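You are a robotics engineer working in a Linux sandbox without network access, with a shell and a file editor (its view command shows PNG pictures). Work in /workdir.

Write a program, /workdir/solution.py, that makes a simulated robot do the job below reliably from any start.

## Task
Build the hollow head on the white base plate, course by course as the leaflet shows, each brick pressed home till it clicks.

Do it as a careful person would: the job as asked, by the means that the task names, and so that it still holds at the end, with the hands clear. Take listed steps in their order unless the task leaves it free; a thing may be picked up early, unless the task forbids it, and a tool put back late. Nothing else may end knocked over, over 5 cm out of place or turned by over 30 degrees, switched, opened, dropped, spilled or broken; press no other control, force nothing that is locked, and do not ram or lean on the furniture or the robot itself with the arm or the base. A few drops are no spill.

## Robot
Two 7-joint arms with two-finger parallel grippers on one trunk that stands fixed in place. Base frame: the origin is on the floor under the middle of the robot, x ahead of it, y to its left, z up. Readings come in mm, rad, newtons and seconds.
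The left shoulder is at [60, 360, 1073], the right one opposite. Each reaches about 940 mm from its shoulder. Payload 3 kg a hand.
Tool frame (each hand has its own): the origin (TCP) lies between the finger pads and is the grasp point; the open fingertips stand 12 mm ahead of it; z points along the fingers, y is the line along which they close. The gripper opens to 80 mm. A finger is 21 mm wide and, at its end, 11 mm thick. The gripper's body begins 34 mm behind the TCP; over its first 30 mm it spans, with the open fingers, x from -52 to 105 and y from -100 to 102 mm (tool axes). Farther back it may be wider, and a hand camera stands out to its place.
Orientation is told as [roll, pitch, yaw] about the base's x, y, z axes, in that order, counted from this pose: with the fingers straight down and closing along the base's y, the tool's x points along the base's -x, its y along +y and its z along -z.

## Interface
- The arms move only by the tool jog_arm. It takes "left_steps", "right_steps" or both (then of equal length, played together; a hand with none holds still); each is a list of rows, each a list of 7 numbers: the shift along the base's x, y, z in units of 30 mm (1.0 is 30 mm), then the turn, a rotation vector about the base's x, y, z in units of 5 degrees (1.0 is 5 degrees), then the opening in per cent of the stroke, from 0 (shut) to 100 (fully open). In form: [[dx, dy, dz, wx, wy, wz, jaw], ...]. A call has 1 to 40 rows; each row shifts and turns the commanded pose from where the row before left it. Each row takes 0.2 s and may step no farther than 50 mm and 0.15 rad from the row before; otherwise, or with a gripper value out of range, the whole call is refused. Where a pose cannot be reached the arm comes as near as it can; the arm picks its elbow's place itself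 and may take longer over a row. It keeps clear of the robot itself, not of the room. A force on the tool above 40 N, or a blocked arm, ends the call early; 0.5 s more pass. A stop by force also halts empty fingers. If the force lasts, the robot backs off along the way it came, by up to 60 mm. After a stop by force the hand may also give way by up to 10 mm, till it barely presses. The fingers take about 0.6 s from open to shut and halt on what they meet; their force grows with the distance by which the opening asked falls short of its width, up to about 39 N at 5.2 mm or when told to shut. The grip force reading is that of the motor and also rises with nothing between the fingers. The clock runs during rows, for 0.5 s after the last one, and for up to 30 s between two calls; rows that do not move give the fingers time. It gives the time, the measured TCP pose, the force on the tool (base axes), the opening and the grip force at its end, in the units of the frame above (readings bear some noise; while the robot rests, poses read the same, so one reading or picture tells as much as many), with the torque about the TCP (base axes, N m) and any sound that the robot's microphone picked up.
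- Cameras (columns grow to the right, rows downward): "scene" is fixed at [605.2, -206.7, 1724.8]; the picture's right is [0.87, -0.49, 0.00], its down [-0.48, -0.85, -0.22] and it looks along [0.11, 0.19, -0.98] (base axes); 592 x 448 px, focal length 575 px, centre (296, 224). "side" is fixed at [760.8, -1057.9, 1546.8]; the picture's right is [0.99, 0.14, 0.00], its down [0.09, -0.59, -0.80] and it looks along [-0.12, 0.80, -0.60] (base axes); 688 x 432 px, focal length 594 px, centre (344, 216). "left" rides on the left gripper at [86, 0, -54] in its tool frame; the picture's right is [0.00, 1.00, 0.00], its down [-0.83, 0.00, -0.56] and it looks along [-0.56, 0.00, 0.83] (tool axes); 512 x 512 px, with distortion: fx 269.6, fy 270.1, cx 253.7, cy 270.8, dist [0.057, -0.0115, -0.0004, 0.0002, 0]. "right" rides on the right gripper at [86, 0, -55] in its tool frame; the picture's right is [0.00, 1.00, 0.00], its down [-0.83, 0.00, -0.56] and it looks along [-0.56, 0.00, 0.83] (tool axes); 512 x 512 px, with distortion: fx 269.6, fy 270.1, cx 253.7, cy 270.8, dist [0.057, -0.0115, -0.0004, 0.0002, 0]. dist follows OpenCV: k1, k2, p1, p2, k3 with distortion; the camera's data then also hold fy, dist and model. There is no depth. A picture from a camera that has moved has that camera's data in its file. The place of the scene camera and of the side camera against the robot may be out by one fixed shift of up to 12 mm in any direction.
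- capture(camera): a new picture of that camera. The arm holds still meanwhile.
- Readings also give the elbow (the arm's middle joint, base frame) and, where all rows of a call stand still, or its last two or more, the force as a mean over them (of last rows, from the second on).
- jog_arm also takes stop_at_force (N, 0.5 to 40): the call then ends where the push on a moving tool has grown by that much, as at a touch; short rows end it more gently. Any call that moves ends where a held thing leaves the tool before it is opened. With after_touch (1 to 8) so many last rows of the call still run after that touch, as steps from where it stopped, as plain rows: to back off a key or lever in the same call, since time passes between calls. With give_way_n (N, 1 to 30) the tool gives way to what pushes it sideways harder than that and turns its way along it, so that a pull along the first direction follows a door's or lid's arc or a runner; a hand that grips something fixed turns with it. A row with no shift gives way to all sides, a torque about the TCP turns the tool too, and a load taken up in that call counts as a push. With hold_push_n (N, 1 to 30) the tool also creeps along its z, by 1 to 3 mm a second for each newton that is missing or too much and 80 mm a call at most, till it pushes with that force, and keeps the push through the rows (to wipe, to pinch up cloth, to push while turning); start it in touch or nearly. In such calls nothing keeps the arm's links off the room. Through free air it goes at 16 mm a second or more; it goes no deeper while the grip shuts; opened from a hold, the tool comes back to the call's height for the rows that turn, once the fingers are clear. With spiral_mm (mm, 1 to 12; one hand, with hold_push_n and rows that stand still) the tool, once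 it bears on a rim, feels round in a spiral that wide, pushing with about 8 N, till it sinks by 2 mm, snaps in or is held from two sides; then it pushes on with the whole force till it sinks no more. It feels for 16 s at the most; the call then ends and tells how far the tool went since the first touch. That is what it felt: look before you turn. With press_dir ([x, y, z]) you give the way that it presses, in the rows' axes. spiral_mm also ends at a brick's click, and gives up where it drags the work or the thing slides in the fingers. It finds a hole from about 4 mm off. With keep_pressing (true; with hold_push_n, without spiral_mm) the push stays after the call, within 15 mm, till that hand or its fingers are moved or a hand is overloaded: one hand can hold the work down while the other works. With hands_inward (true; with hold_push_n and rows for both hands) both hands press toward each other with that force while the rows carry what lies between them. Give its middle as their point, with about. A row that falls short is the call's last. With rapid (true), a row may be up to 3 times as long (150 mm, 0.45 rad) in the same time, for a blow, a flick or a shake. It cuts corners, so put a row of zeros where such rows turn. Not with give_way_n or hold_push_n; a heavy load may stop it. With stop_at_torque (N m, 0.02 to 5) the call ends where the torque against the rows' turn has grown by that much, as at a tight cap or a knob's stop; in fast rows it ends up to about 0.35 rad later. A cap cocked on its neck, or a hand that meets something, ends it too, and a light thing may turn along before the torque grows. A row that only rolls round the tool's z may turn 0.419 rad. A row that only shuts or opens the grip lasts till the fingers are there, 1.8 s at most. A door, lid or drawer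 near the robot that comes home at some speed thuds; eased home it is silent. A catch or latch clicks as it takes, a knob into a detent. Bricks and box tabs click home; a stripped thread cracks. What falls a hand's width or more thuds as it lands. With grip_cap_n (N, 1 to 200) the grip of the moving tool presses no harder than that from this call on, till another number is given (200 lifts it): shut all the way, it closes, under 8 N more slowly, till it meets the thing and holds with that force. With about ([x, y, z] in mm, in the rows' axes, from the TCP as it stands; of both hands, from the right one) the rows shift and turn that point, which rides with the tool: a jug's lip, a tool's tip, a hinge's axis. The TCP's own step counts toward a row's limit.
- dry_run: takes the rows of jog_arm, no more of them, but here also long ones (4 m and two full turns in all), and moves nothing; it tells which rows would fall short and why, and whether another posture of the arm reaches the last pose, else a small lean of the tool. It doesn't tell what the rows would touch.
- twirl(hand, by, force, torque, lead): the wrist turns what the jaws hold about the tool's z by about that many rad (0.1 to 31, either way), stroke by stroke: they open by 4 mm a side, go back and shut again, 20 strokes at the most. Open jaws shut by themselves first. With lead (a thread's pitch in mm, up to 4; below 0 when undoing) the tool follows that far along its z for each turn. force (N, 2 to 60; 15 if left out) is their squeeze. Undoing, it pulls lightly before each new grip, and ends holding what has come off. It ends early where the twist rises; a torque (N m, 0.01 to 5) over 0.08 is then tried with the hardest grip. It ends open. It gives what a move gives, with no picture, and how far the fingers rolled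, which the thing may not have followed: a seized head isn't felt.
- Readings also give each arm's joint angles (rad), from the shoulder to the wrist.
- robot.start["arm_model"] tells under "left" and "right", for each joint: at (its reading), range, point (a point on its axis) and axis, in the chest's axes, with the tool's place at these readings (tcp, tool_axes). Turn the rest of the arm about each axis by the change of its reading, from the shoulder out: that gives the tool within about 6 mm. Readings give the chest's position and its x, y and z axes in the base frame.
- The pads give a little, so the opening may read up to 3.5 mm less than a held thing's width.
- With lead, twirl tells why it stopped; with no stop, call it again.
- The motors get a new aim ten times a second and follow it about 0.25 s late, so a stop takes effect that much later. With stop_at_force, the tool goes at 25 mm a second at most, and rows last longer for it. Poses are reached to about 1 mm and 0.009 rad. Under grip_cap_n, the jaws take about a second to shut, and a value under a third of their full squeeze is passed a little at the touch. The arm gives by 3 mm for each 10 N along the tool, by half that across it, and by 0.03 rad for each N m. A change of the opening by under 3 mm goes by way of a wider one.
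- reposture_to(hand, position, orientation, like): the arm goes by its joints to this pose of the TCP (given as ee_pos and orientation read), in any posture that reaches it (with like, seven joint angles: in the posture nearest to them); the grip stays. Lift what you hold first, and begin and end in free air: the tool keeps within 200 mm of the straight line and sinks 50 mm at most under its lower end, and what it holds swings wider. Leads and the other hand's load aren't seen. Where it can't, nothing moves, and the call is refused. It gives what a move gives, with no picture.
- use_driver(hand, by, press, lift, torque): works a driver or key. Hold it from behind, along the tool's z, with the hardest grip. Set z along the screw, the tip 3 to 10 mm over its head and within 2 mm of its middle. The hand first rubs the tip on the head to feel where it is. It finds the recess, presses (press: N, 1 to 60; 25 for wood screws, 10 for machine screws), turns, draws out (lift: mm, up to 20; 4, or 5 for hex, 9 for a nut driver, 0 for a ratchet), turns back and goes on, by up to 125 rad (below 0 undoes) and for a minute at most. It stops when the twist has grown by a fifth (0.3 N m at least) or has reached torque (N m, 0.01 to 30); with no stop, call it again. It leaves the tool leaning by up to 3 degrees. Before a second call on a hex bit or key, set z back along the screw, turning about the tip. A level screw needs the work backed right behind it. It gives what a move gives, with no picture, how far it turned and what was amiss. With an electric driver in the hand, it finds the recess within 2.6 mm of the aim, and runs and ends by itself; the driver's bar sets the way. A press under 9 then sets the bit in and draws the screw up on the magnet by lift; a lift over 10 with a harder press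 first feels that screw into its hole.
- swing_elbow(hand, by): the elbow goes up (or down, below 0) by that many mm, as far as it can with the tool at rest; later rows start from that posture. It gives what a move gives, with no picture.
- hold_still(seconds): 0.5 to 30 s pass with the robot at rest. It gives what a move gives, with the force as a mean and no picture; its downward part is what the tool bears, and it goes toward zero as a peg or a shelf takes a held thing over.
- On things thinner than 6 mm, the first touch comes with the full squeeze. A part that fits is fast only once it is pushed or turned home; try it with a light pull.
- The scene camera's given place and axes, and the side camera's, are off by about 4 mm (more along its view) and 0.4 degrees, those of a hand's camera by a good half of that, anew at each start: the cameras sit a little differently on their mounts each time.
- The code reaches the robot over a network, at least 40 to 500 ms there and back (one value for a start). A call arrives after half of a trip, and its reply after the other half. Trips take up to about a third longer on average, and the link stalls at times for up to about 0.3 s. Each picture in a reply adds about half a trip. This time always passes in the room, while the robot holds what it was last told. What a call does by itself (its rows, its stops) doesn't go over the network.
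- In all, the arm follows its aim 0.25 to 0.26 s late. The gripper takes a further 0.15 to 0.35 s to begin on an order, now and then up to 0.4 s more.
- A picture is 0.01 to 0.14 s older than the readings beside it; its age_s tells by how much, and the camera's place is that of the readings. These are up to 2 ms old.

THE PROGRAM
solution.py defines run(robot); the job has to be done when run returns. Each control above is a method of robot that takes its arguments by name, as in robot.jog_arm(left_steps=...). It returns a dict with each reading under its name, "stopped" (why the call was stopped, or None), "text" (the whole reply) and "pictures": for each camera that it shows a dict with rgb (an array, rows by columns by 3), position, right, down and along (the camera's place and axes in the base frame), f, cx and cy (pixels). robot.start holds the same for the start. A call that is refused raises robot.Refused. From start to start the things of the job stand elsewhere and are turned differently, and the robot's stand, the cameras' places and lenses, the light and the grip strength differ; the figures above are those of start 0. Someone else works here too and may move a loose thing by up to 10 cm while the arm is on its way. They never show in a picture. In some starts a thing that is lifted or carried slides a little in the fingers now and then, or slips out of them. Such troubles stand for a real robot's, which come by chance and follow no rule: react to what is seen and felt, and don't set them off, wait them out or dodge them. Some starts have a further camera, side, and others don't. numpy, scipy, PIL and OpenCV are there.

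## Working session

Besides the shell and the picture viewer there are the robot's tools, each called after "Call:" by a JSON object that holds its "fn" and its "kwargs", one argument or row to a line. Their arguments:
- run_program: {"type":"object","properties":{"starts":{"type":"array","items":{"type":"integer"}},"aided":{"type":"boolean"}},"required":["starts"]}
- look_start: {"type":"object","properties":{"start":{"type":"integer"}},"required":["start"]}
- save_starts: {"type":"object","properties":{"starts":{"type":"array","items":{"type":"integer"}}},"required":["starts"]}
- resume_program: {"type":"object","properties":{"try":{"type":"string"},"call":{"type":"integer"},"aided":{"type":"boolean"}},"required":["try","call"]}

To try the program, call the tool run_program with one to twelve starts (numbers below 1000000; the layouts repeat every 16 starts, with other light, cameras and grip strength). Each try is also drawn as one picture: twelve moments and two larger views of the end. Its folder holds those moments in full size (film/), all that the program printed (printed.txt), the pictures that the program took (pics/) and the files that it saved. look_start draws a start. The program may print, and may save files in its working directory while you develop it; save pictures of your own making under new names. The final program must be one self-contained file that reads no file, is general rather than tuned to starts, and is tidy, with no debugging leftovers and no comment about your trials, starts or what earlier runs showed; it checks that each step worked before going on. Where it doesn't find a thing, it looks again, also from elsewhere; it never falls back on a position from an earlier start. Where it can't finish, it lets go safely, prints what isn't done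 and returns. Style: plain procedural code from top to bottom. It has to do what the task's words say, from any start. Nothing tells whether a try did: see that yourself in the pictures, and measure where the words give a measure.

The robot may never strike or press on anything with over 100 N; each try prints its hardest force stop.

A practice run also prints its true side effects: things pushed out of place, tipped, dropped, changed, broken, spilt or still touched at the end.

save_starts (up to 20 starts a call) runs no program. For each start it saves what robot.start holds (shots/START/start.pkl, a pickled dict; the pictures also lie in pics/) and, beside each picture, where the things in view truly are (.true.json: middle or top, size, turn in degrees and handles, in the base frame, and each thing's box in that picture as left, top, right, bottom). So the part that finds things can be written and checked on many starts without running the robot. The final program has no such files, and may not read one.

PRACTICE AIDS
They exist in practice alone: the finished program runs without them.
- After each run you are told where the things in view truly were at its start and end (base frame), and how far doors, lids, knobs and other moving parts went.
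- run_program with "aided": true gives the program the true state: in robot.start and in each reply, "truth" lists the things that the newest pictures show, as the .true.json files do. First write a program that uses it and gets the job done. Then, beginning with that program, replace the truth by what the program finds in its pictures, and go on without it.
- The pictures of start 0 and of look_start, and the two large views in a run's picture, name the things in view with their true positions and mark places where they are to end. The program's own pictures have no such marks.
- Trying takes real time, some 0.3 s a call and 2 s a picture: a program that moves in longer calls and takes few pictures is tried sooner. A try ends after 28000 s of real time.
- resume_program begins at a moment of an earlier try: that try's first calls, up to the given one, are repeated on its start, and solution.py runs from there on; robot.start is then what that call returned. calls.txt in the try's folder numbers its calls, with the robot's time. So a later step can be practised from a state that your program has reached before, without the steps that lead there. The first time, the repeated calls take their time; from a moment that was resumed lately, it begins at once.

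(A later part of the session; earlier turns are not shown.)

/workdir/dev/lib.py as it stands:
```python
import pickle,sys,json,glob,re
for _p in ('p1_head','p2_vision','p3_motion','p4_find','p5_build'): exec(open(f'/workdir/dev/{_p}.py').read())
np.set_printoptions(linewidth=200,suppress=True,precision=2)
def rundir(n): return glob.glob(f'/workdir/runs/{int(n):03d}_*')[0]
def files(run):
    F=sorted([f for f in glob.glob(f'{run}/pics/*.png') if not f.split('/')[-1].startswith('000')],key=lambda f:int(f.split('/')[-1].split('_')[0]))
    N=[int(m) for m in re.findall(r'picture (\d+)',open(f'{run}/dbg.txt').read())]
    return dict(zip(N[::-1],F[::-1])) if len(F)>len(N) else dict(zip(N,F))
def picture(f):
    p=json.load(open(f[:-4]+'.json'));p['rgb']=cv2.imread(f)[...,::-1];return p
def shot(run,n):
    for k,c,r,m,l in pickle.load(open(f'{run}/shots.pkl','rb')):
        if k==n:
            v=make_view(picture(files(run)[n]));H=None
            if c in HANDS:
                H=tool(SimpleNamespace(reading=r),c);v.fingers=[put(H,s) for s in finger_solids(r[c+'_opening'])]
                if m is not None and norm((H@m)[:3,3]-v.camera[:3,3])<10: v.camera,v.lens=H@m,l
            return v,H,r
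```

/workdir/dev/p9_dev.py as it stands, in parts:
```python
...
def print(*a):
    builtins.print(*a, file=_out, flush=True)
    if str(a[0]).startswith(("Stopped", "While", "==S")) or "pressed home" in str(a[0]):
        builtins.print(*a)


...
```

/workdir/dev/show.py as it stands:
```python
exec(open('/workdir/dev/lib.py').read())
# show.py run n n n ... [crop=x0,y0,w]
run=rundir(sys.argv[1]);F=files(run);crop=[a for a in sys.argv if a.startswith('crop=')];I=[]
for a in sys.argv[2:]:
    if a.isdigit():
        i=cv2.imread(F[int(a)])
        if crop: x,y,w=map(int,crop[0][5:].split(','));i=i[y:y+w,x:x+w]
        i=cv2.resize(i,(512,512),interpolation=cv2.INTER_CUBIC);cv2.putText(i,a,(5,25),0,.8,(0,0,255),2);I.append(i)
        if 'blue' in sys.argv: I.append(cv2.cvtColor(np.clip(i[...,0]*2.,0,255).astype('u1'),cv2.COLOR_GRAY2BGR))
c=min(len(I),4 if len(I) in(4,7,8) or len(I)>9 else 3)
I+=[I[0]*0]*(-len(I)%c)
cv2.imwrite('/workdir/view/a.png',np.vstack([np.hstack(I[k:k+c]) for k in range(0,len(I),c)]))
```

Call:
{"fn": "run_program", "kwargs": {
  "starts": [5,3,12,14]
}}

```text
start 5: the program ran to its end; ended at 887 s after 457 calls; force stops 3, the hardest at 40 N; side effects: none; picture: runs/020_start5/film.png
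truly, at the start (base frame, mm): white base plate middle [524.0, -45.0, 742.0], turned -48.0 degrees; black two-by-four brick middle [742.0, -257.0, 746.0], turned 51.0 degrees; yellow two-by-four brick middle [420.0, 256.0, 746.0], turned -55.0 degrees; black two-by-four brick middle [663.0, -230.0, 746.0], turned -158.0 degrees; black two-by-four brick middle [816.0, -109.0, 746.0], turned -113.0 degrees; black two-by-six brick middle [553.0, 118.0, 746.0], turned 109.0 degrees; black two-by-six brick middle [690.0, -138.0, 746.0], turned -23.0 degrees; black two-by-six brick middle [511.0, 194.0, 746.0], turned -54.0 degrees; black two-by-six brick middle [589.0, -154.0, 746.0], turned 23.0 degrees; black two-by-four brick middle [766.0, -45.0, 746.0], turned -139.0 degrees; black two-by-four brick middle [577.0, 47.0, 746.0], turned -4.0 degrees; black two-by-four brick middle [469.0, 128.0, 746.0], turned -62.0 degrees; yellow two-by-two brick middle [436.0, 81.0, 746.0], turned 148.0 degrees; black two-by-two brick middle [390.0, 103.0, 746.0], turned -158.0 degrees; yellow two-by-two brick middle [640.0, -171.0, 746.0], turned -23.0 degrees; black two-by-four brick middle [363.0, 56.0, 746.0], turned -132.0 degrees
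truly, at the end (base frame, mm): white base plate middle [520.0, -49.0, 742.0], turned -50.0 degrees; black two-by-four brick middle [502.0, -64.0, 778.0], turned -50.0 degrees; yellow two-by-four brick middle [502.0, -65.0, 749.0], turned 130.0 degrees; black two-by-four brick middle [538.0, -34.0, 768.0], turned 130.0 degrees; black two-by-four brick middle [538.0, -34.0, 778.0], turned 130.0 degrees; black two-by-six brick middle [544.0, -40.0, 758.0], turned -50.0 degrees; black two-by-six brick middle [511.0, -26.0, 758.0], turned 40.0 degrees; black two-by-six brick middle [529.0, -73.0, 758.0], turned -140.0 degrees; black two-by-six brick middle [497.0, -58.0, 758.0], turned -50.0 degrees; black two-by-four brick middle [505.0, -31.0, 768.0], turned -140.0 degrees; black two-by-four brick middle [538.0, -34.0, 749.0], turned -50.0 degrees; black two-by-four brick middle [505.0, -31.0, 749.0], turned -140.0 degrees; yellow two-by-two brick middle [492.0, -52.0, 768.0], turned 130.0 degrees; black two-by-two brick middle [502.0, -64.0, 768.0], turned 130.0 degrees; yellow two-by-two brick middle [512.0, -77.0, 768.0], turned 40.0 degrees; black two-by-four brick middle [536.0, -67.0, 749.0], turned -140.0 degrees
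18 of 18 bricks are pressed home.

start 3: the program ran to its end; ended at 912 s after 527 calls; force stops 0; side effects: none; picture: runs/020_start3/film.png
truly, at the start (base frame, mm): white base plate middle [541.0, -14.0, 742.0], turned -56.0 degrees; black two-by-four brick middle [735.0, -182.0, 746.0], turned 99.0 degrees; yellow two-by-four brick middle [389.0, 277.0, 746.0], turned 29.0 degrees; black two-by-four brick middle [644.0, -226.0, 746.0], turned 127.0 degrees; black two-by-four brick middle [829.0, -73.0, 746.0], turned -95.0 degrees; black two-by-six brick middle [621.0, 207.0, 746.0], turned 162.0 degrees; black two-by-six brick middle [610.0, -163.0, 746.0], turned -46.0 degrees; black two-by-six brick middle [481.0, 283.0, 746.0], turned 164.0 degrees; black two-by-six brick middle [638.0, -115.0, 746.0], turned 80.0 degrees; black two-by-four brick middle [744.0, -22.0, 746.0], turned 89.0 degrees; black two-by-four brick middle [583.0, 91.0, 746.0], turned 173.0 degrees; black two-by-four brick middle [532.0, 221.0, 746.0], turned -60.0 degrees; yellow two-by-two brick middle [348.0, 113.0, 746.0], turned 55.0 degrees; black two-by-two brick middle [288.0, 205.0, 746.0], turned -107.0 degrees; yellow two-by-two brick middle [664.0, -48.0, 746.0], turned 110.0 degrees; black two-by-four brick middle [403.0, 74.0, 746.0], turned -70.0 degrees
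truly, at the end (base frame, mm): white base plate middle [533.0, -14.0, 742.0], turned -57.0 degrees; black two-by-four brick middle [545.0, -34.0, 768.0], turned 33.0 degrees; yellow two-by-four brick middle [512.0, -27.0, 749.0], turned 123.0 degrees; black two-by-four brick middle [519.0, 7.0, 768.0], turned -147.0 degrees; black two-by-four brick middle [553.0, -1.0, 778.0], turned -57.0 degrees; black two-by-six brick middle [539.0, -38.0, 758.0], turned -147.0 degrees; black two-by-six brick middle [557.0, -7.0, 758.0], turned 123.0 degrees; black two-by-six brick middle [526.0, 11.0, 758.0], turned -147.0 degrees; black two-by-six brick middle [508.0, -20.0, 758.0], turned 123.0 degrees; black two-by-four brick middle [545.0, -34.0, 749.0], turned 33.0 degrees; black two-by-four brick middle [553.0, -1.0, 768.0], turned -57.0 degrees; yellow two-by-two brick middle [521.0, -40.0, 768.0], turned 32.0 degrees; black two-by-two brick middle [512.0, -27.0, 768.0], turned -57.0 degrees; yellow two-by-two brick middle [504.0, -13.0, 768.0], turned 123.0 degrees; black two-by-four brick middle [519.0, 7.0, 749.0], turned -147.0 degrees; black two-by-four brick middle [512.0, -27.0, 778.0], turned -57.0 degrees
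18 of 18 bricks are pressed home.

start 12: the program ran to its end; ended at 1106 s after 601 calls; force stops 0; side effects: none; picture: runs/020_start12/film.png
truly, at the start (base frame, mm): white base plate middle [599.0, 47.0, 742.0], turned -22.0 degrees; black two-by-four brick middle [675.0, -21.0, 746.0], turned 141.0 degrees; yellow two-by-four brick middle [485.0, 236.0, 746.0], turned 121.0 degrees; black two-by-four brick middle [715.0, -152.0, 746.0], turned -147.0 degrees; black two-by-four brick middle [808.0, -82.0, 746.0], turned 116.0 degrees; black two-by-six brick middle [592.0, 346.0, 746.0], turned -99.0 degrees; black two-by-six brick middle [719.0, 5.0, 746.0], turned -165.0 degrees; black two-by-six brick middle [593.0, 425.0, 746.0], turned -36.0 degrees; black two-by-six brick middle [674.0, -115.0, 746.0], turned 139.0 degrees; black two-by-four brick middle [771.0, 56.0, 746.0], turned 103.0 degrees; black two-by-four brick middle [624.0, 215.0, 746.0], turned 0.0 degrees; black two-by-four brick middle [540.0, 294.0, 746.0], turned 110.0 degrees; yellow two-by-two brick middle [476.0, 175.0, 746.0], turned 73.0 degrees; black two-by-two brick middle [450.0, 359.0, 746.0], turned 69.0 degrees; yellow two-by-two brick middle [667.0, 147.0, 746.0], turned -131.0 degrees; black two-by-four brick middle [545.0, 205.0, 746.0], turned -18.0 degrees
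truly, at the end (base frame, mm): white base plate middle [602.0, 48.0, 742.0], turned -24.0 degrees; black two-by-four brick middle [612.0, 70.0, 768.0], turned 156.0 degrees; yellow two-by-four brick middle [593.0, 26.0, 749.0], turned 156.0 degrees; black two-by-four brick middle [593.0, 26.0, 778.0], turned 156.0 degrees; black two-by-four brick middle [612.0, 70.0, 778.0], turned 156.0 degrees; black two-by-six brick middle [584.0, 65.0, 758.0], turned -114.0 degrees; black two-by-six brick middle [621.0, 31.0, 758.0], turned 66.0 degrees; black two-by-six brick middle [619.0, 66.0, 758.0], turned -24.0 degrees; black two-by-six brick middle [585.0, 29.0, 758.0], turned 156.0 degrees; black two-by-four brick middle [580.0, 57.0, 768.0], turned 66.0 degrees; black two-by-four brick middle [580.0, 57.0, 749.0], turned -114.0 degrees; black two-by-four brick middle [624.0, 38.0, 749.0], turned 66.0 degrees; yellow two-by-two brick middle [607.0, 19.0, 768.0], turned -24.0 degrees; black two-by-two brick middle [593.0, 26.0, 768.0], turned 66.0 degrees; yellow two-by-two brick middle [578.0, 32.0, 768.0], turned 156.0 degrees; black two-by-four brick middle [612.0, 70.0, 749.0], turned -24.0 degrees
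Stopped: the left arm could not be moved out of the way.
17 of 18 bricks are pressed home.

start 14: the program ran to its end; ended at 870 s after 492 calls; force stops 4, the hardest at 40 N; side effects: none; picture: runs/020_start14/film.png
truly, at the start (base frame, mm): white base plate middle [561.0, -38.0, 742.0], turned -38.0 degrees; black two-by-four brick middle [652.0, -130.0, 746.0], turned -137.0 degrees; yellow two-by-four brick middle [457.0, 219.0, 746.0], turned -65.0 degrees; black two-by-four brick middle [694.0, -159.0, 746.0], turned -171.0 degrees; black two-by-four brick middle [802.0, -132.0, 746.0], turned -36.0 degrees; black two-by-six brick middle [502.0, 248.0, 746.0], turned -41.0 degrees; black two-by-six brick middle [707.0, -32.0, 746.0], turned -19.0 degrees; black two-by-six brick middle [376.0, 229.0, 746.0], turned 44.0 degrees; black two-by-six brick middle [589.0, -154.0, 746.0], turned -128.0 degrees; black two-by-four brick middle [752.0, -161.0, 746.0], turned -121.0 degrees; black two-by-four brick middle [565.0, 77.0, 746.0], turned -39.0 degrees; black two-by-four brick middle [590.0, 153.0, 746.0], turned -72.0 degrees; yellow two-by-two brick middle [440.0, 157.0, 746.0], turned 127.0 degrees; black two-by-two brick middle [386.0, 189.0, 746.0], turned 2.0 degrees; yellow two-by-two brick middle [681.0, 28.0, 746.0], turned -2.0 degrees; black two-by-four brick middle [450.0, 104.0, 746.0], turned -52.0 degrees
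truly, at the end (base frame, mm): white base plate middle [561.0, -43.0, 742.0], turned -34.0 degrees; black two-by-four brick middle [541.0, -29.0, 749.0], turned -124.0 degrees; yellow two-by-four brick middle [547.0, -63.0, 749.0], turned 146.0 degrees; black two-by-four brick middle [580.0, -56.0, 749.0], turned -124.0 degrees; black two-by-four brick middle [547.0, -63.0, 778.0], turned -34.0 degrees; black two-by-six brick middle [576.0, -63.0, 758.0], turned -124.0 degrees; black two-by-six brick middle [581.0, -27.0, 758.0], turned -34.0 degrees; black two-by-six brick middle [545.0, -23.0, 758.0], turned 56.0 degrees; black two-by-six brick middle [541.0, -58.0, 758.0], turned 146.0 degrees; black two-by-four brick middle [541.0, -29.0, 768.0], turned -124.0 degrees; black two-by-four brick middle [574.0, -23.0, 749.0], turned -34.0 degrees; black two-by-four brick middle [574.0, -23.0, 778.0], turned 146.0 degrees; yellow two-by-two brick middle [534.0, -54.0, 768.0], turned 146.0 degrees; black two-by-two brick middle [547.0, -63.0, 768.0], turned -124.0 degrees; yellow two-by-two brick middle [560.0, -72.0, 768.0], turned -34.0 degrees; black two-by-four brick middle [574.0, -23.0, 768.0], turned 146.0 degrees
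18 of 18 bricks are pressed home.
```

```bash
cd /workdir/runs; for r in 020_*; do echo $r; grep -E "^== part|!|lost|missed|not there|no way|no grip|sweep|put down|make room|Stopped|While|detour" $r/dbg.txt | grep -v "None click" | cut -c1-170; done
```

```text
020_start12
== part 0 yellow 4 call 26 t 53.1 loose 18 12:23:37
== part 1 black 4 call 52 t 102.4 loose 15 12:24:39
== part 2 black 4 call 82 t 152.9 loose 15 12:25:56
== part 3 black 4 call 103 t 190.9 loose 14 12:26:45
== part 4 black 6 call 129 t 236.4 loose 13 12:27:48
  missed 0.0
   not there
== part 5 black 6 call 161 t 291.3 loose 11 12:28:43
== part 6 black 6 call 194 t 348.7 loose 10 12:30:00
  put down at [587.33 350.21 739.66]
   ! stopped in row 9 (left hand): the force on the tool changed by as much as was asked; the commanded pose now lies on the row's line, as far along as the tool got None
== part 7 black 6 call 241 t 435.3 loose 9 12:31:49
  put down at [743.33  38.21 739.66]
  sweep
  put down at [743.33   2.21 739.66]
   ! stopped in row 12 (left hand): the force on the tool changed by as much as was asked; the commanded pose now lies on the row's line, as far along as the tool got Non
== part 8 black 4 call 285 t 522.4 loose 10 12:33:28
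== part 9 black 4 call 312 t 566.8 loose 9 12:34:27
== part 10 black 4 call 335 t 604.2 loose 8 12:35:17
== part 11 yellow 2 call 361 t 648.3 loose 7 12:36:20
== part 12 yellow 2 call 382 t 683.9 loose 6 12:37:00
== part 13 black 2 call 400 t 717.4 loose 5 12:37:39
== part 14 black 4 call 430 t 764.5 loose 4 12:38:36
  put down at [683.33 -93.79 739.66]
  put down at [671.33 -57.79 739.66]
== part 15 black 4 call 488 t 872.2 loose 3 12:40:49
  put down at [731.33 -21.79 739.66]
== part 16 yellow 3 call 534 t 962.2 loose 2 12:42:46
== part 17 yellow 3 call 556 t 997.5 loose 1 12:43:33
   not there
  sweep
   not there
  sweep
   not there
  sweep
   not there
  sweep
   not there
  sweep
   not there
  sweep
   not there
  sweep
Stopped: the left arm could not be moved out of the way.
020_start14
== part 0 yellow 4 call 26 t 54.1 loose 18 12:23:40
   ! stopped in row 2 (right hand): the force on the tool passed its limit at 40 N (the readings are from after the stop); the commanded pose is now the measured one clic
== part 1 black 4 call 52 t 104.1 loose 17 12:24:43
   ! stopped in row 2 (right hand): the force on the tool passed its limit at 40 N (the readings are from after the stop); the commanded pose is now the measured one clic
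== part 2 black 4 call 76 t 143.2 loose 16 12:25:38
== part 3 black 4 call 102 t 189.4 loose 15 12:26:42
== part 4 black 6 call 123 t 225.9 loose 14 12:27:31
== part 5 black 6 call 151 t 273.4 loose 13 12:28:31
== part 6 black 6 call 175 t 313.1 loose 12 12:29:16
== part 7 black 6 call 203 t 362.2 loose 11 12:30:22
   detour 70 0 0
   detour 70 0 0
== part 8 black 4 call 225 t 405.3 loose 10 12:31:16
== part 9 black 4 call 247 t 446.1 loose 9 12:32:07
== part 10 black 4 call 278 t 498.4 loose 8 12:33:20
   ! stopped in row 3 (right hand): the force on the tool passed its limit at 40 N (the readings are from after the stop); the commanded pose is now the measured one clic
== part 11 yellow 2 call 302 t 539.5 loose 7 12:34:16
== part 12 yellow 2 call 325 t 578.4 loose 6 12:35:09
  put down at [674.8   10.18 740.29]
== part 13 black 2 call 359 t 639.4 loose 5 12:36:21
== part 14 black 4 call 389 t 686.9 loose 4 12:37:17
   ! stopped in row 2 (right hand): the force on the tool passed its limit at 40 N (the readings are from after the stop); the commanded pose is now the measured one clic
== part 15 black 4 call 412 t 724.0 loose 3 12:38:04
  put down at [566.8  118.18 740.29]
== part 16 yellow 3 call 449 t 796.7 loose 2 12:39:26
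== part 17 yellow 3 call 471 t 831.7 loose 1 12:40:16
020_start3
== part 0 yellow 4 call 26 t 52.9 loose 18 12:23:43
== part 1 black 4 call 53 t 101.7 loose 17 12:24:46
== part 2 black 4 call 76 t 143.9 loose 16 12:25:43
== part 3 black 4 call 97 t 179.2 loose 15 12:26:30
== part 4 black 6 call 132 t 235.6 loose 14 12:27:45
== part 5 black 6 call 157 t 275.7 loose 13 12:28:35
== part 6 black 6 call 182 t 322.6 loose 12 12:29:30
== part 7 black 6 call 203 t 360.2 loose 11 12:30:14
  put down at [602.69 172.46 740.05]
   not there
  put down at [ 734.69 -163.54  740.05]
  put down at [350.69 184.46 740.05]
  sweep
== part 8 black 4 call 267 t 484.4 loose 10 12:32:29
== part 9 black 4 call 289 t 519.9 loose 9 12:33:14
== part 10 black 4 call 317 t 568.4 loose 8 12:34:23
== part 11 yellow 2 call 344 t 610.8 loose 7 12:35:21
== part 12 yellow 2 call 366 t 643.6 loose 6 12:36:03
== part 13 black 2 call 389 t 680.1 loose 5 12:36:51
   ! stopped in row 1 (right hand): the force on the tool changed by as much as was asked; the commanded pose now lies on the row's line, as far along as the tool got Non
== part 14 black 4 call 421 t 727.0 loose 4 12:37:52
== part 15 black 4 call 447 t 771.3 loose 3 12:38:52
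  put down at [782.69 -91.54 740.05]
== part 16 yellow 3 call 483 t 831.8 loose 2 12:39:59
== part 17 yellow 3 call 504 t 869.7 loose 1 12:40:59
020_start5
== part 0 yellow 4 call 26 t 57.9 loose 18 12:23:44
== part 1 black 4 call 47 t 104.5 loose 17 12:24:39
== part 2 black 4 call 71 t 150.5 loose 16 12:25:45
== part 3 black 4 call 97 t 203.0 loose 15 12:26:52
== part 4 black 6 call 120 t 246.8 loose 14 12:27:49
== part 5 black 6 call 145 t 293.1 loose 13 12:28:47
   ! stopped in row 2 (right hand): the force on the tool passed its limit at 40 N (the readings are from after the stop); the commanded pose is now the measured one clic
== part 6 black 6 call 166 t 337.8 loose 12 12:29:37
== part 7 black 6 call 187 t 377.2 loose 11 12:30:27
== part 8 black 4 call 207 t 417.4 loose 10 12:31:17
   ! stopped in row 3 (right hand): the force on the tool passed its limit at 40 N (the readings are from after the stop); the commanded pose is now the measured one clic
== part 9 black 4 call 228 t 456.3 loose 9 12:32:07
== part 10 black 4 call 247 t 493.0 loose 8 12:32:53
== part 11 yellow 2 call 269 t 534.4 loose 7 12:33:48
== part 12 yellow 2 call 301 t 590.9 loose 6 12:35:08
== part 13 black 2 call 319 t 625.8 loose 5 12:35:53
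== part 14 black 4 call 349 t 676.8 loose 4 12:36:54
   ! stopped in row 4 (right hand): the force on the tool passed its limit at 40 N (the readings are from after the stop); the commanded pose is now the measured one clic
== part 15 black 4 call 377 t 729.2 loose 3 12:38:03
  put down at [ 786.57 -136.65  740.13]
== part 16 yellow 3 call 409 t 792.7 loose 2 12:39:13
== part 17 yellow 3 call 433 t 838.8 loose 1 12:40:11
```

View /workdir/runs/020_start5/film.png

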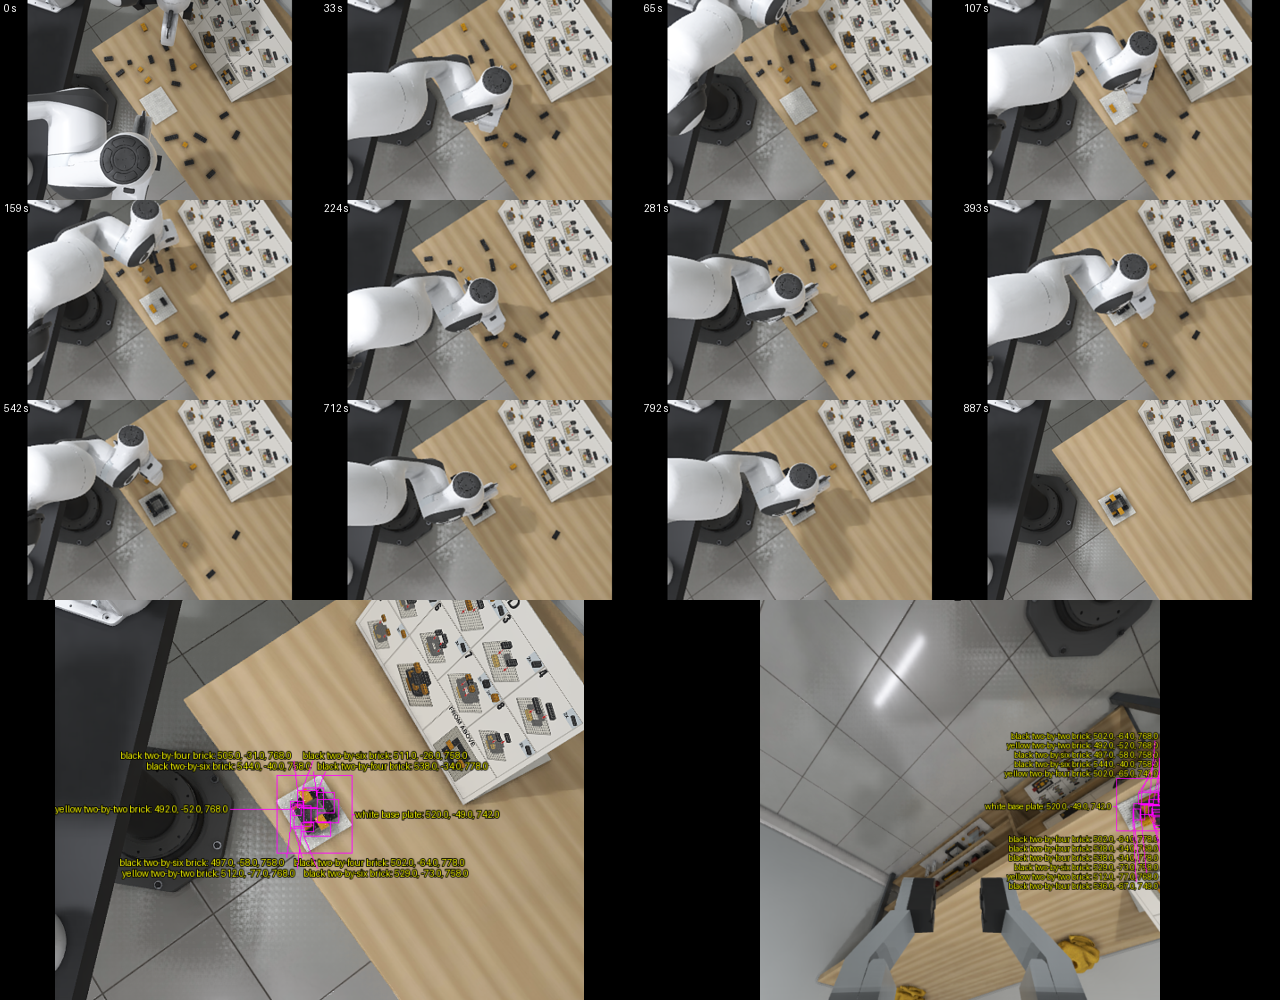

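```bash
cd /workdir; ls runs/020_start5/film runs/020_start5/pics | head -30; tail -150 runs/020_start12/dbg.txt | grep -v "^    \|^   plate" | cut -c1-200 | tail -70; python3 -c "
import cv2,numpy as np
I=[cv2.imread(f'/workdir/view/leaf_{i}.png') for i in range(1,13)]
print([i.shape for i in I])
I=[cv2.resize(i,(440,420)) for i in I]
cv2.imwrite('/workdir/view/b.png',np.vstack([np.hstack(I[k:k+4]) for k in (0,4,8)]))"
```

```text
runs/020_start5/film:
00_0s.png
01_33s.png
02_65s.png
03_107s.png
04_159s.png
05_224s.png
06_281s.png
07_393s.png
08_542s.png
09_712s.png
10_792s.png
11_887s.png

runs/020_start5/pics:
000_left.json
000_left.png
000_right.json
000_right.png
000_scene.json
000_scene.png
000_side.json
000_side.png
004_scene.json
004_scene.png
005_side.json
005_side.png
008_right.json
008_right.png
011_right.json
   settled 1 [0.61 0.54 0.56] [3.58 0.43 0.07]
  gripped 15.0 32.4 [ -0.05   0.84 -15.04]
  picture 542 left
  plate [602.67  47.33] -23.41 end 0.2599999999999971
  picture 546 left
  picture 548 left
  picture 550 left
   ! None click
  clicked; bias [-0.03 -0.02]
== part 17 yellow 3 call 556 t 997.5 loose 1 12:43:33
  picture 558 left
   not there
  sweep
  picture 560 scene
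  picture 561 side
  picture 563 left
  seen yellow 3 [697.47 174.18] 90.0 1.36 opening 34.0
  picture 565 left
  seen yellow 3 [697.07 173.55] 87.8 0.52 opening 42.0
  picture 567 left
   not there
  sweep
  picture 569 scene
  picture 570 side
  picture 572 left
  seen yellow 3 [697.1  174.05] 89.2 1.11 opening 34.0
  picture 574 left
   not there
  sweep
  picture 576 scene
  picture 577 side
  picture 579 left
  seen yellow 3 [696.88 173.48] 87.8 0.9 opening 34.0
  picture 581 left
   not there
  sweep
  picture 583 scene
  picture 584 side
  picture 586 left
  seen yellow 3 [697.03 174.07] 89.2 1.06 opening 34.0
  picture 588 left
   not there
  sweep
  picture 590 scene
  picture 591 side
  picture 593 left
  seen yellow 3 [697.4  173.94] 89.2 0.98 opening 34.0
  picture 595 left
   not there
  sweep
  picture 597 scene
  picture 598 side
   short [-0.4  -1.91  4.16 -0.    0.    0.  ] grip_force: 0.1
right_joint angles: [-0.213, -0.827, -0.178, 2.674, -0.138, 1.288, -0.298]
right_elbow: [-117.4, -336.8, 1347.0]
left joints allow a turn about the tool's z of: [2.793, -4.014]
chest position: [-0.1, -0.1, 1072.8]
chest axes: [[1.0, -0.0001, 0.0], [0.0001, 1.0, 0.0], [0.0, 0.0, 1.0]]
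  picture 600 left
   not there
  sweep
   short [-1.4  2.2 -4.3 -0.   0.  -0. ] t_grip_force: 0.1
right_joint angles: [-0.213, -0.827, -0.178, 2.674, -0.138, 1.288, -0.298]
right_elbow: [-117.4, -336.8, 1347.0]
left joints allow a turn about the tool's z of: [4.189, -1.92]
chest position: [-0.1, 0.0, 1072.8]
chest axes: [[1.0, 0.0001, 0.0], [-0.0001, 1.0, 0.0], [0.0, 0.0, 1.0]]
Stopped: the left arm could not be moved out of the way.
Not done: step 9, yellow 2 x 3 brick.
17 of 18 bricks are pressed home.
[(880, 1040, 3), (880, 1040, 3), (880, 1040, 3), (880, 1040, 3), (880, 1040, 3), (880, 1040, 3), (880, 1040, 3), (880, 1040, 3), (880, 1040, 3), (880, 1040, 3), (880, 1040, 3), (880, 1040, 3)]
```

View /workdir/view/b.png

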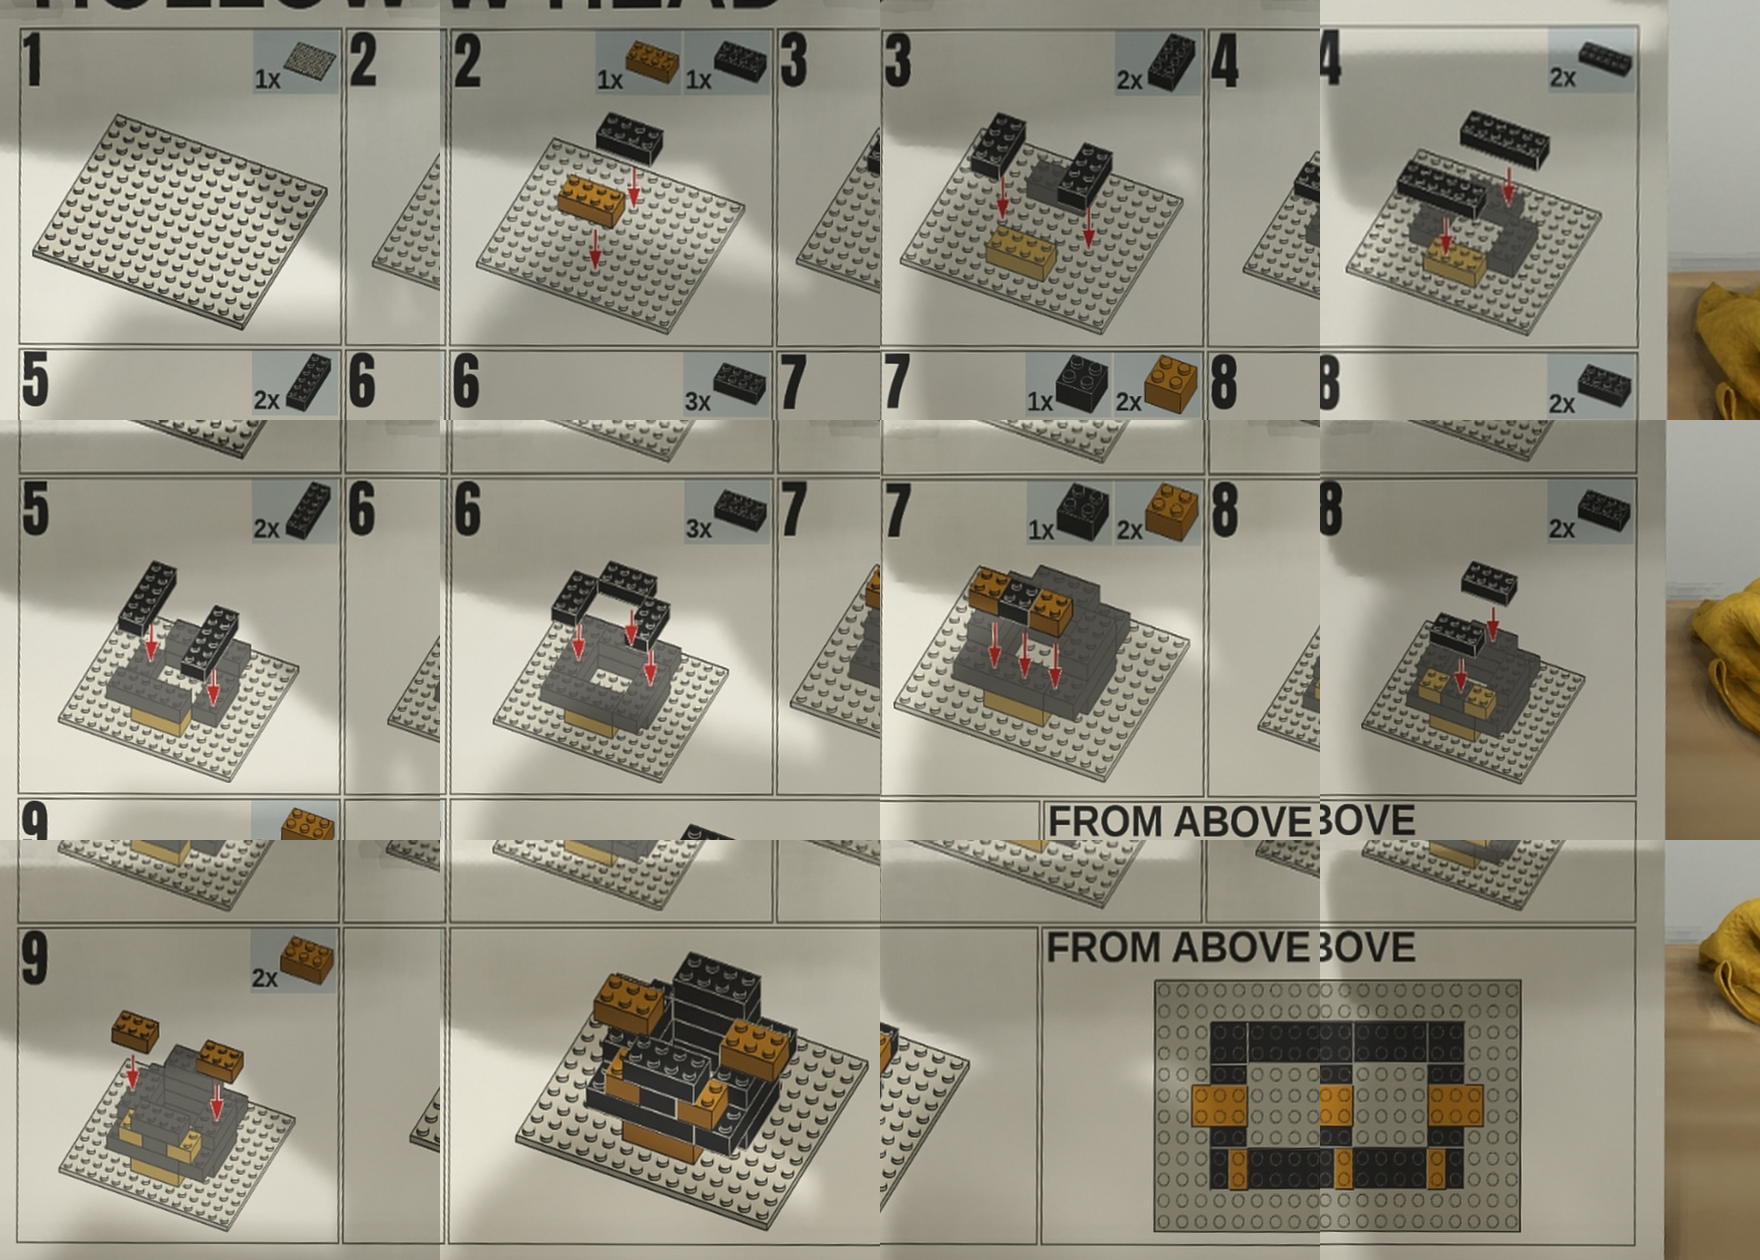

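```bash
cd /workdir/dev; python3 - <<'E'
s=open('lib.py').read()
s=s.replace("def rundir(n): return glob.glob(f'/workdir/runs/{int(n):03d}_*')[0]","def rundir(n):\n    a,_,b=str(n).partition('_');return glob.glob(f'/workdir/runs/{int(a):03d}_start{b or \"*\"}')[0]")
open('lib.py','w').write(s)
E
python3 show.py 20_12 558 563 565 567 574 600
```

```text
(no output)
```

View /workdir/view/a.png

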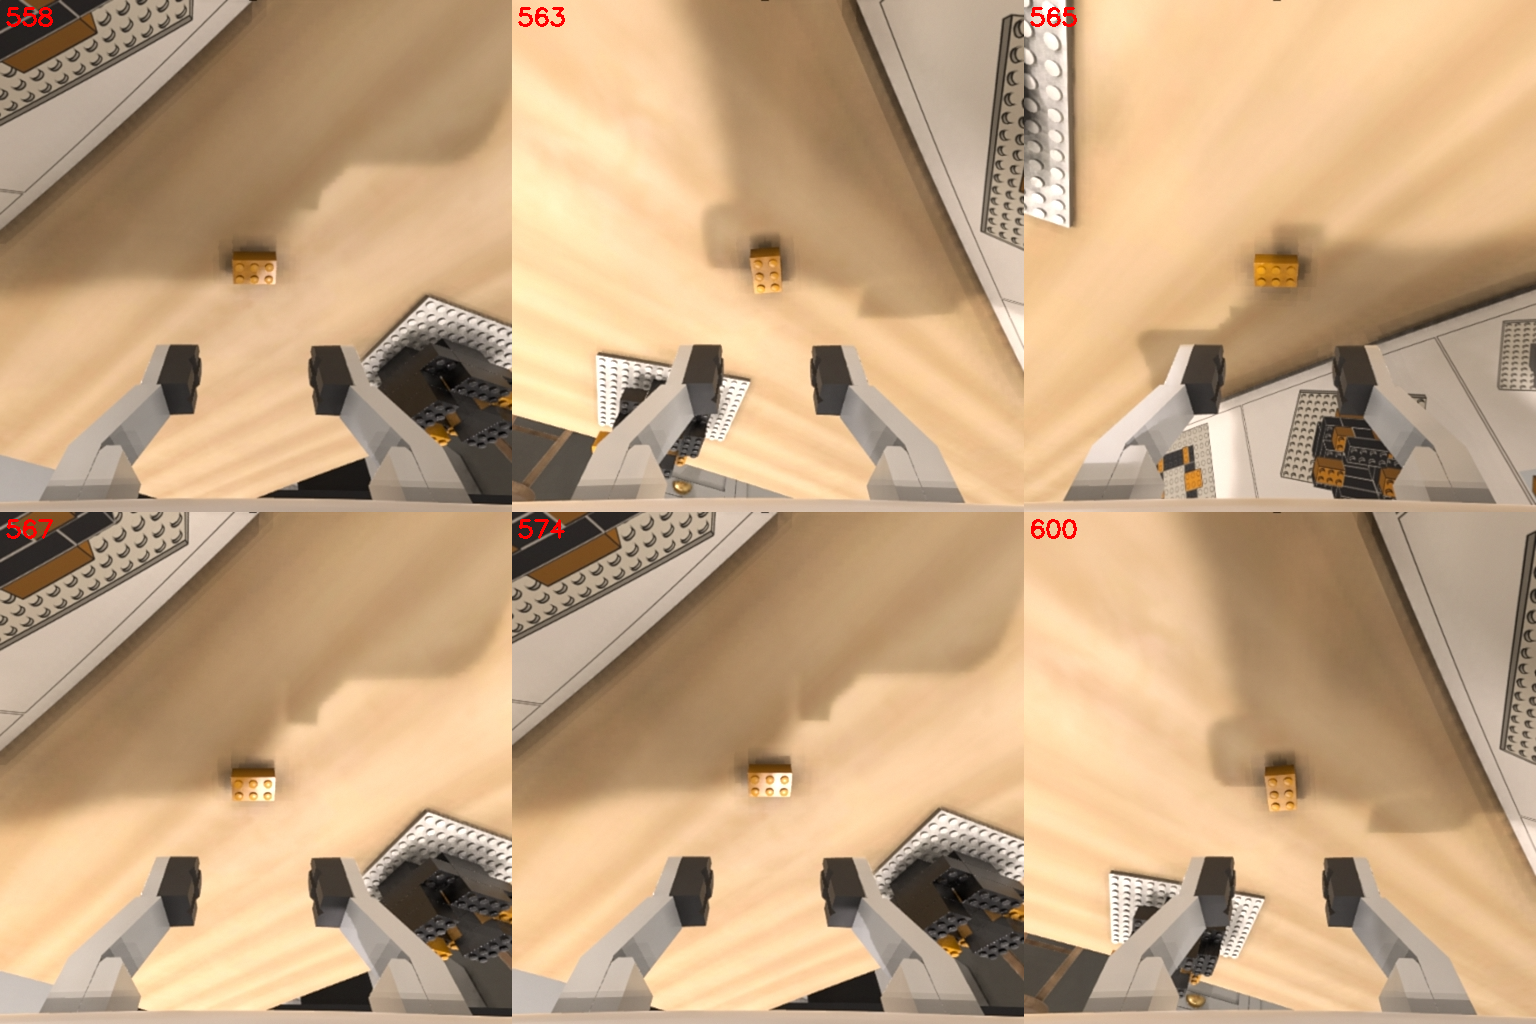

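```bash
cd /workdir/runs; cat > ../dev/st.py <<'E'
import sys,re,glob,numpy as np
# per part: pecks, last force before click, force after click
for r in sorted(sum([glob.glob(f'/workdir/runs/{int(a.split("_")[0]):03d}_start{a.split("_")[1] if "_" in a else "*"}') for a in sys.argv[1:]],[])):
    T=open(r+'/dbg.txt').read().split('== part ')[1:];out=[]
    for p in T:
        n=len(re.findall(r'\n    off ',p));F=[float(x.split()[-1]) for x in re.findall(r'\n    press .*\[(.*?)\]',p)]
        out.append(f"{n}:{'/'.join(str(int(f)) for f in F[-2:])}"+('!' if 'limit at 40' in p else ''))
    print(r.split('/')[-1],' '.join(out),re.findall(r'bias (.*)',''.join(T))[-1:])
E
python3 ../dev/st.py 20; awk '/== part 0/,/== part 2/' 020_start14/dbg.txt | grep -v "^   plate\|picture" | cut -c1-200; awk '/== part 13/,/== part 14/' 020_start3/dbg.txt | grep -v "^   plate" | cut -c1-200;  awk '/== part 4/,/== part 5/' 020_start12/dbg.txt | grep -v "^   plate\|^    " | cut -c1-200
```

```text
020_start12 3:16/21 6:20/27 2:23/26 5:22/28 2:20/27 8:24/26 6:26/29 2:21/26 4:22/29 2:19/23 5:16/22 2:10/16 2:9/15 3:12/16 4:26/28 5:24/30 3:11/15 0: ['[-0.03 -0.02]']
020_start14 4:21/0! 2:27/1! 5:22/26 2:20/28 5:24/31 2:23/30 5:29/33 3:22/27 2:21/25 6:26/34 4:22/2! 4:8/14 4:10/14 3:11/18 2:28/1! 5:21/24 2:12/21 2:9/14 ['[-0.1  -0.09]']
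020_start3 5:17/22 2:25/29 2:21/27 8:18/22 5:18/23 4:23/26 2:24/28 5:18/22 2:17/22 5:22/29 3:23/29 2:7/13 4:8/15 4:11/17 4:24/28 3:25/31 3:10/16 3:10/16 ['[-0.06  0.09]']
020_start5 2:18/23 4:23/27 4:23/27 4:16/21 4:21/27 2:29/1! 2:23/23 2:24/29 2:23/1! 2:18/21 2:23/26 8:8/14 2:8/15 3:11/17 6:23/31! 2:23/25 3:10/16 4:10/15 ['[-0.15 -0.07]']
== part 0 yellow 4 call 26 t 54.1 loose 18 12:23:40
  seen yellow 4 [456.43 218.8 ] 115.5 0.4 opening 34.0
   settled 2 [ 0.33 -0.1  -0.01] [ 1.29 -2.71  1.86]
  gripped 14.4 21.2 [ -0.27  -0.4  -15.41]
  plate [560.69 -37.63] -37.47 end 0.2599999999999971
    off [ 0.31 -0.67  1.48] [5.32 2.92 5.13] [-1.11 -0.33  5.42] [560.91 -37.8 ]
    off [-0.14 -0.76  1.69] [4.52 3.84 5.02] [-0.06  0.48  0.32] [561.   -37.87]
    off [-0.18 -0.73  1.79] [-0.3  -6.15 -3.52] [-0.64 -0.6   3.34] [561.13 -37.69]
    off [ 0.02 -0.01  1.32] [-3.62  1.68 -1.59] [-0.14 -0.47  1.57] [561.3  -37.93]
    press [-1.04 -0.7  -4.  ] [0.06 0.02 1.12] [-0.25 -3.6  -1.59] [-0.53  1.25  8.46]
    press [-2.14 -1.15 -8.  ] [0.08 0.16 1.02] [-4.39  0.86 -1.6 ] [-1.44 -0.75 16.91]
    press [ -3.37  -1.9  -12.  ] [-0.08  0.04 -0.08] [-3.05 -3.96 -1.59] [ 1.26 -0.26 21.6 ]
   ! stopped in row 2 (right hand): the force on the tool passed its limit at 40 N (the readings are from after the stop); the commanded pose is now the measured one click
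    press [ -4.2   -2.57 -16.  ] [-0.2  -0.3  -1.18] [-5.18  1.47 -1.6 ] [-0.3 -0.1  0.4]
  clicked; bias [-0.01  0.  ]
== part 1 black 4 call 52 t 104.1 loose 17 12:24:43
  seen black 4 [564.34  77.35] 140.2 0.46 opening 34.0
   settled 2 [-0.56 -0.05 -0.11] [-1.28 -1.54 -2.77]
  gripped 15.1 22.3 [ -0.45  -0.46 -15.61]
  plate [562.07 -38.21] -37.57 end 0.8999999999999977
    off [0.24 2.19 1.55] [-4.53  3.98  1.76] [-0.24 -0.29  2.45] [562.01 -37.84]
    off [-0.   -0.01  1.31] [-3.6   4.5  -0.89] [-0.14  0.07  2.9 ] [562.13 -37.85]
    press [-1.02 -0.65 -4.  ] [0.05 0.44 1.26] [0.  0.  1.1] [-1.45  0.02  9.72]
    press [-2.24 -1.31 -8.  ] [0.03 0.3  1.16] [ 5.33 -7.85 -0.9 ] [ 0.1  -0.28 16.17]
    press [ -3.23  -2.01 -12.  ] [-0.16  0.4  -0.14] [ 0.37 -2.8  -0.9 ] [ 0.32  1.01 21.79]
    press [ -4.18  -2.52 -16.  ] [-0.14  0.54 -0.84] [-4.02 -1.96 -0.9 ] [ 0.05  0.34 27.73]
   ! stopped in row 2 (right hand): the force on the tool passed its limit at 40 N (the readings are from after the stop); the commanded pose is now the measured one click
    press [ -5.17  -3.13 -20.  ] [-0.28  0.06 -1.74] [ 0.   0.  -2.9] [ 0.1 -0.9  1.6]
  clicked; bias [-0.01  0.01]
== part 2 black 4 call 76 t 143.2 loose 16 12:25:38
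== part 13 black 2 call 389 t 680.1 loose 5 12:36:51
  picture 391 right
  seen black 2 [288.38 203.97] 72.8 0.55 opening 34.0
   settled 1 [-0.42 -0.43  0.15] [-2.8  -2.28 -2.28]
  gripped 14.6 34.6 [ -0.41   0.56 -18.45]
  picture 397 right
  plate [534.8  -11.61] -57.0 end 0.5799999999999974
  picture 401 right
    off [-3.67  0.09 11.22] [-0.63  2.83 -2.15] [-0.06 -0.26  3.09] [535.49 -10.91]
  picture 403 right
    off [1.49 0.89 9.57] [ 1.3   3.96 -1.43] [ 0.09 -0.19  1.12] [535.63 -10.9 ]
  picture 405 right
    off [-0.15  0.81  8.57] [-4.62 -1.41 -1.4 ] [-0.21 -0.09  0.16] [535.41 -10.74]
  picture 407 right
    off [-0.15  0.66  3.24] [-4.32 -2.37 -1.14] [-0.6 -0.9  3.7] [535.56 -10.91]
   ! stopped in row 1 (right hand): the force on the tool changed by as much as was asked; the commanded pose now lies on the row's line, as far along as the tool got None
   short [-0.6  -0.2  -4.27 -0.    0.   -0.  ] 
  picture 412 right
   settled 2 [-0.68  0.04 -0.15] [-5.53  1.19  0.01]
    press [-0.51 -0.34 -4.  ] [-0.48 -0.86  1.05] [ 5.53 -1.19 -0.01] [-0.81 -1.1   4.64]
    press [-1.6  -1.22 -8.  ] [-0.37 -0.69  0.85] [ 6.02 -5.63 -0.01] [ 0.91 -0.48 11.76]
   ! None click
    press [ -2.43  -2.   -12.  ] [-0.4  -0.55  0.05] [ 8.55 -3.99  1.98] [ 0.74 -0.36 17.87]
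    eased [0.11 0.79 0.05] [-0.06  0.09  0.46]
== part 14 black 4 call 421 t 727.0 loose 4 12:37:52
== part 4 black 6 call 129 t 236.4 loose 13 12:27:48
  picture 131 left
  seen black 6 [718.42   5.21] 15.0 0.69 opening 34.0
   settled 2 [ 0.01 -0.53 -0.34] [-1.42 -2.45  1.8 ]
  missed 0.0
  picture 140 left
   not there
  picture 142 left
  seen black 6 [ 673.59 -114.96] 139.5 0.65 opening 34.0
   settled 1 [-0.15 -0.16 -0.24] [-4.76 -2.51 -2.85]
  gripped 14.8 32.5 [ -6.    -0.3  -15.77]
  picture 148 left
  plate [599.62  47.56] -22.76 end 0.6999999999999975
  picture 152 left
  picture 154 left
   ! None click
  clicked; bias [ 0.09 -0.03]
== part 5 black 6 call 161 t 291.3 loose 11 12:28:43
```

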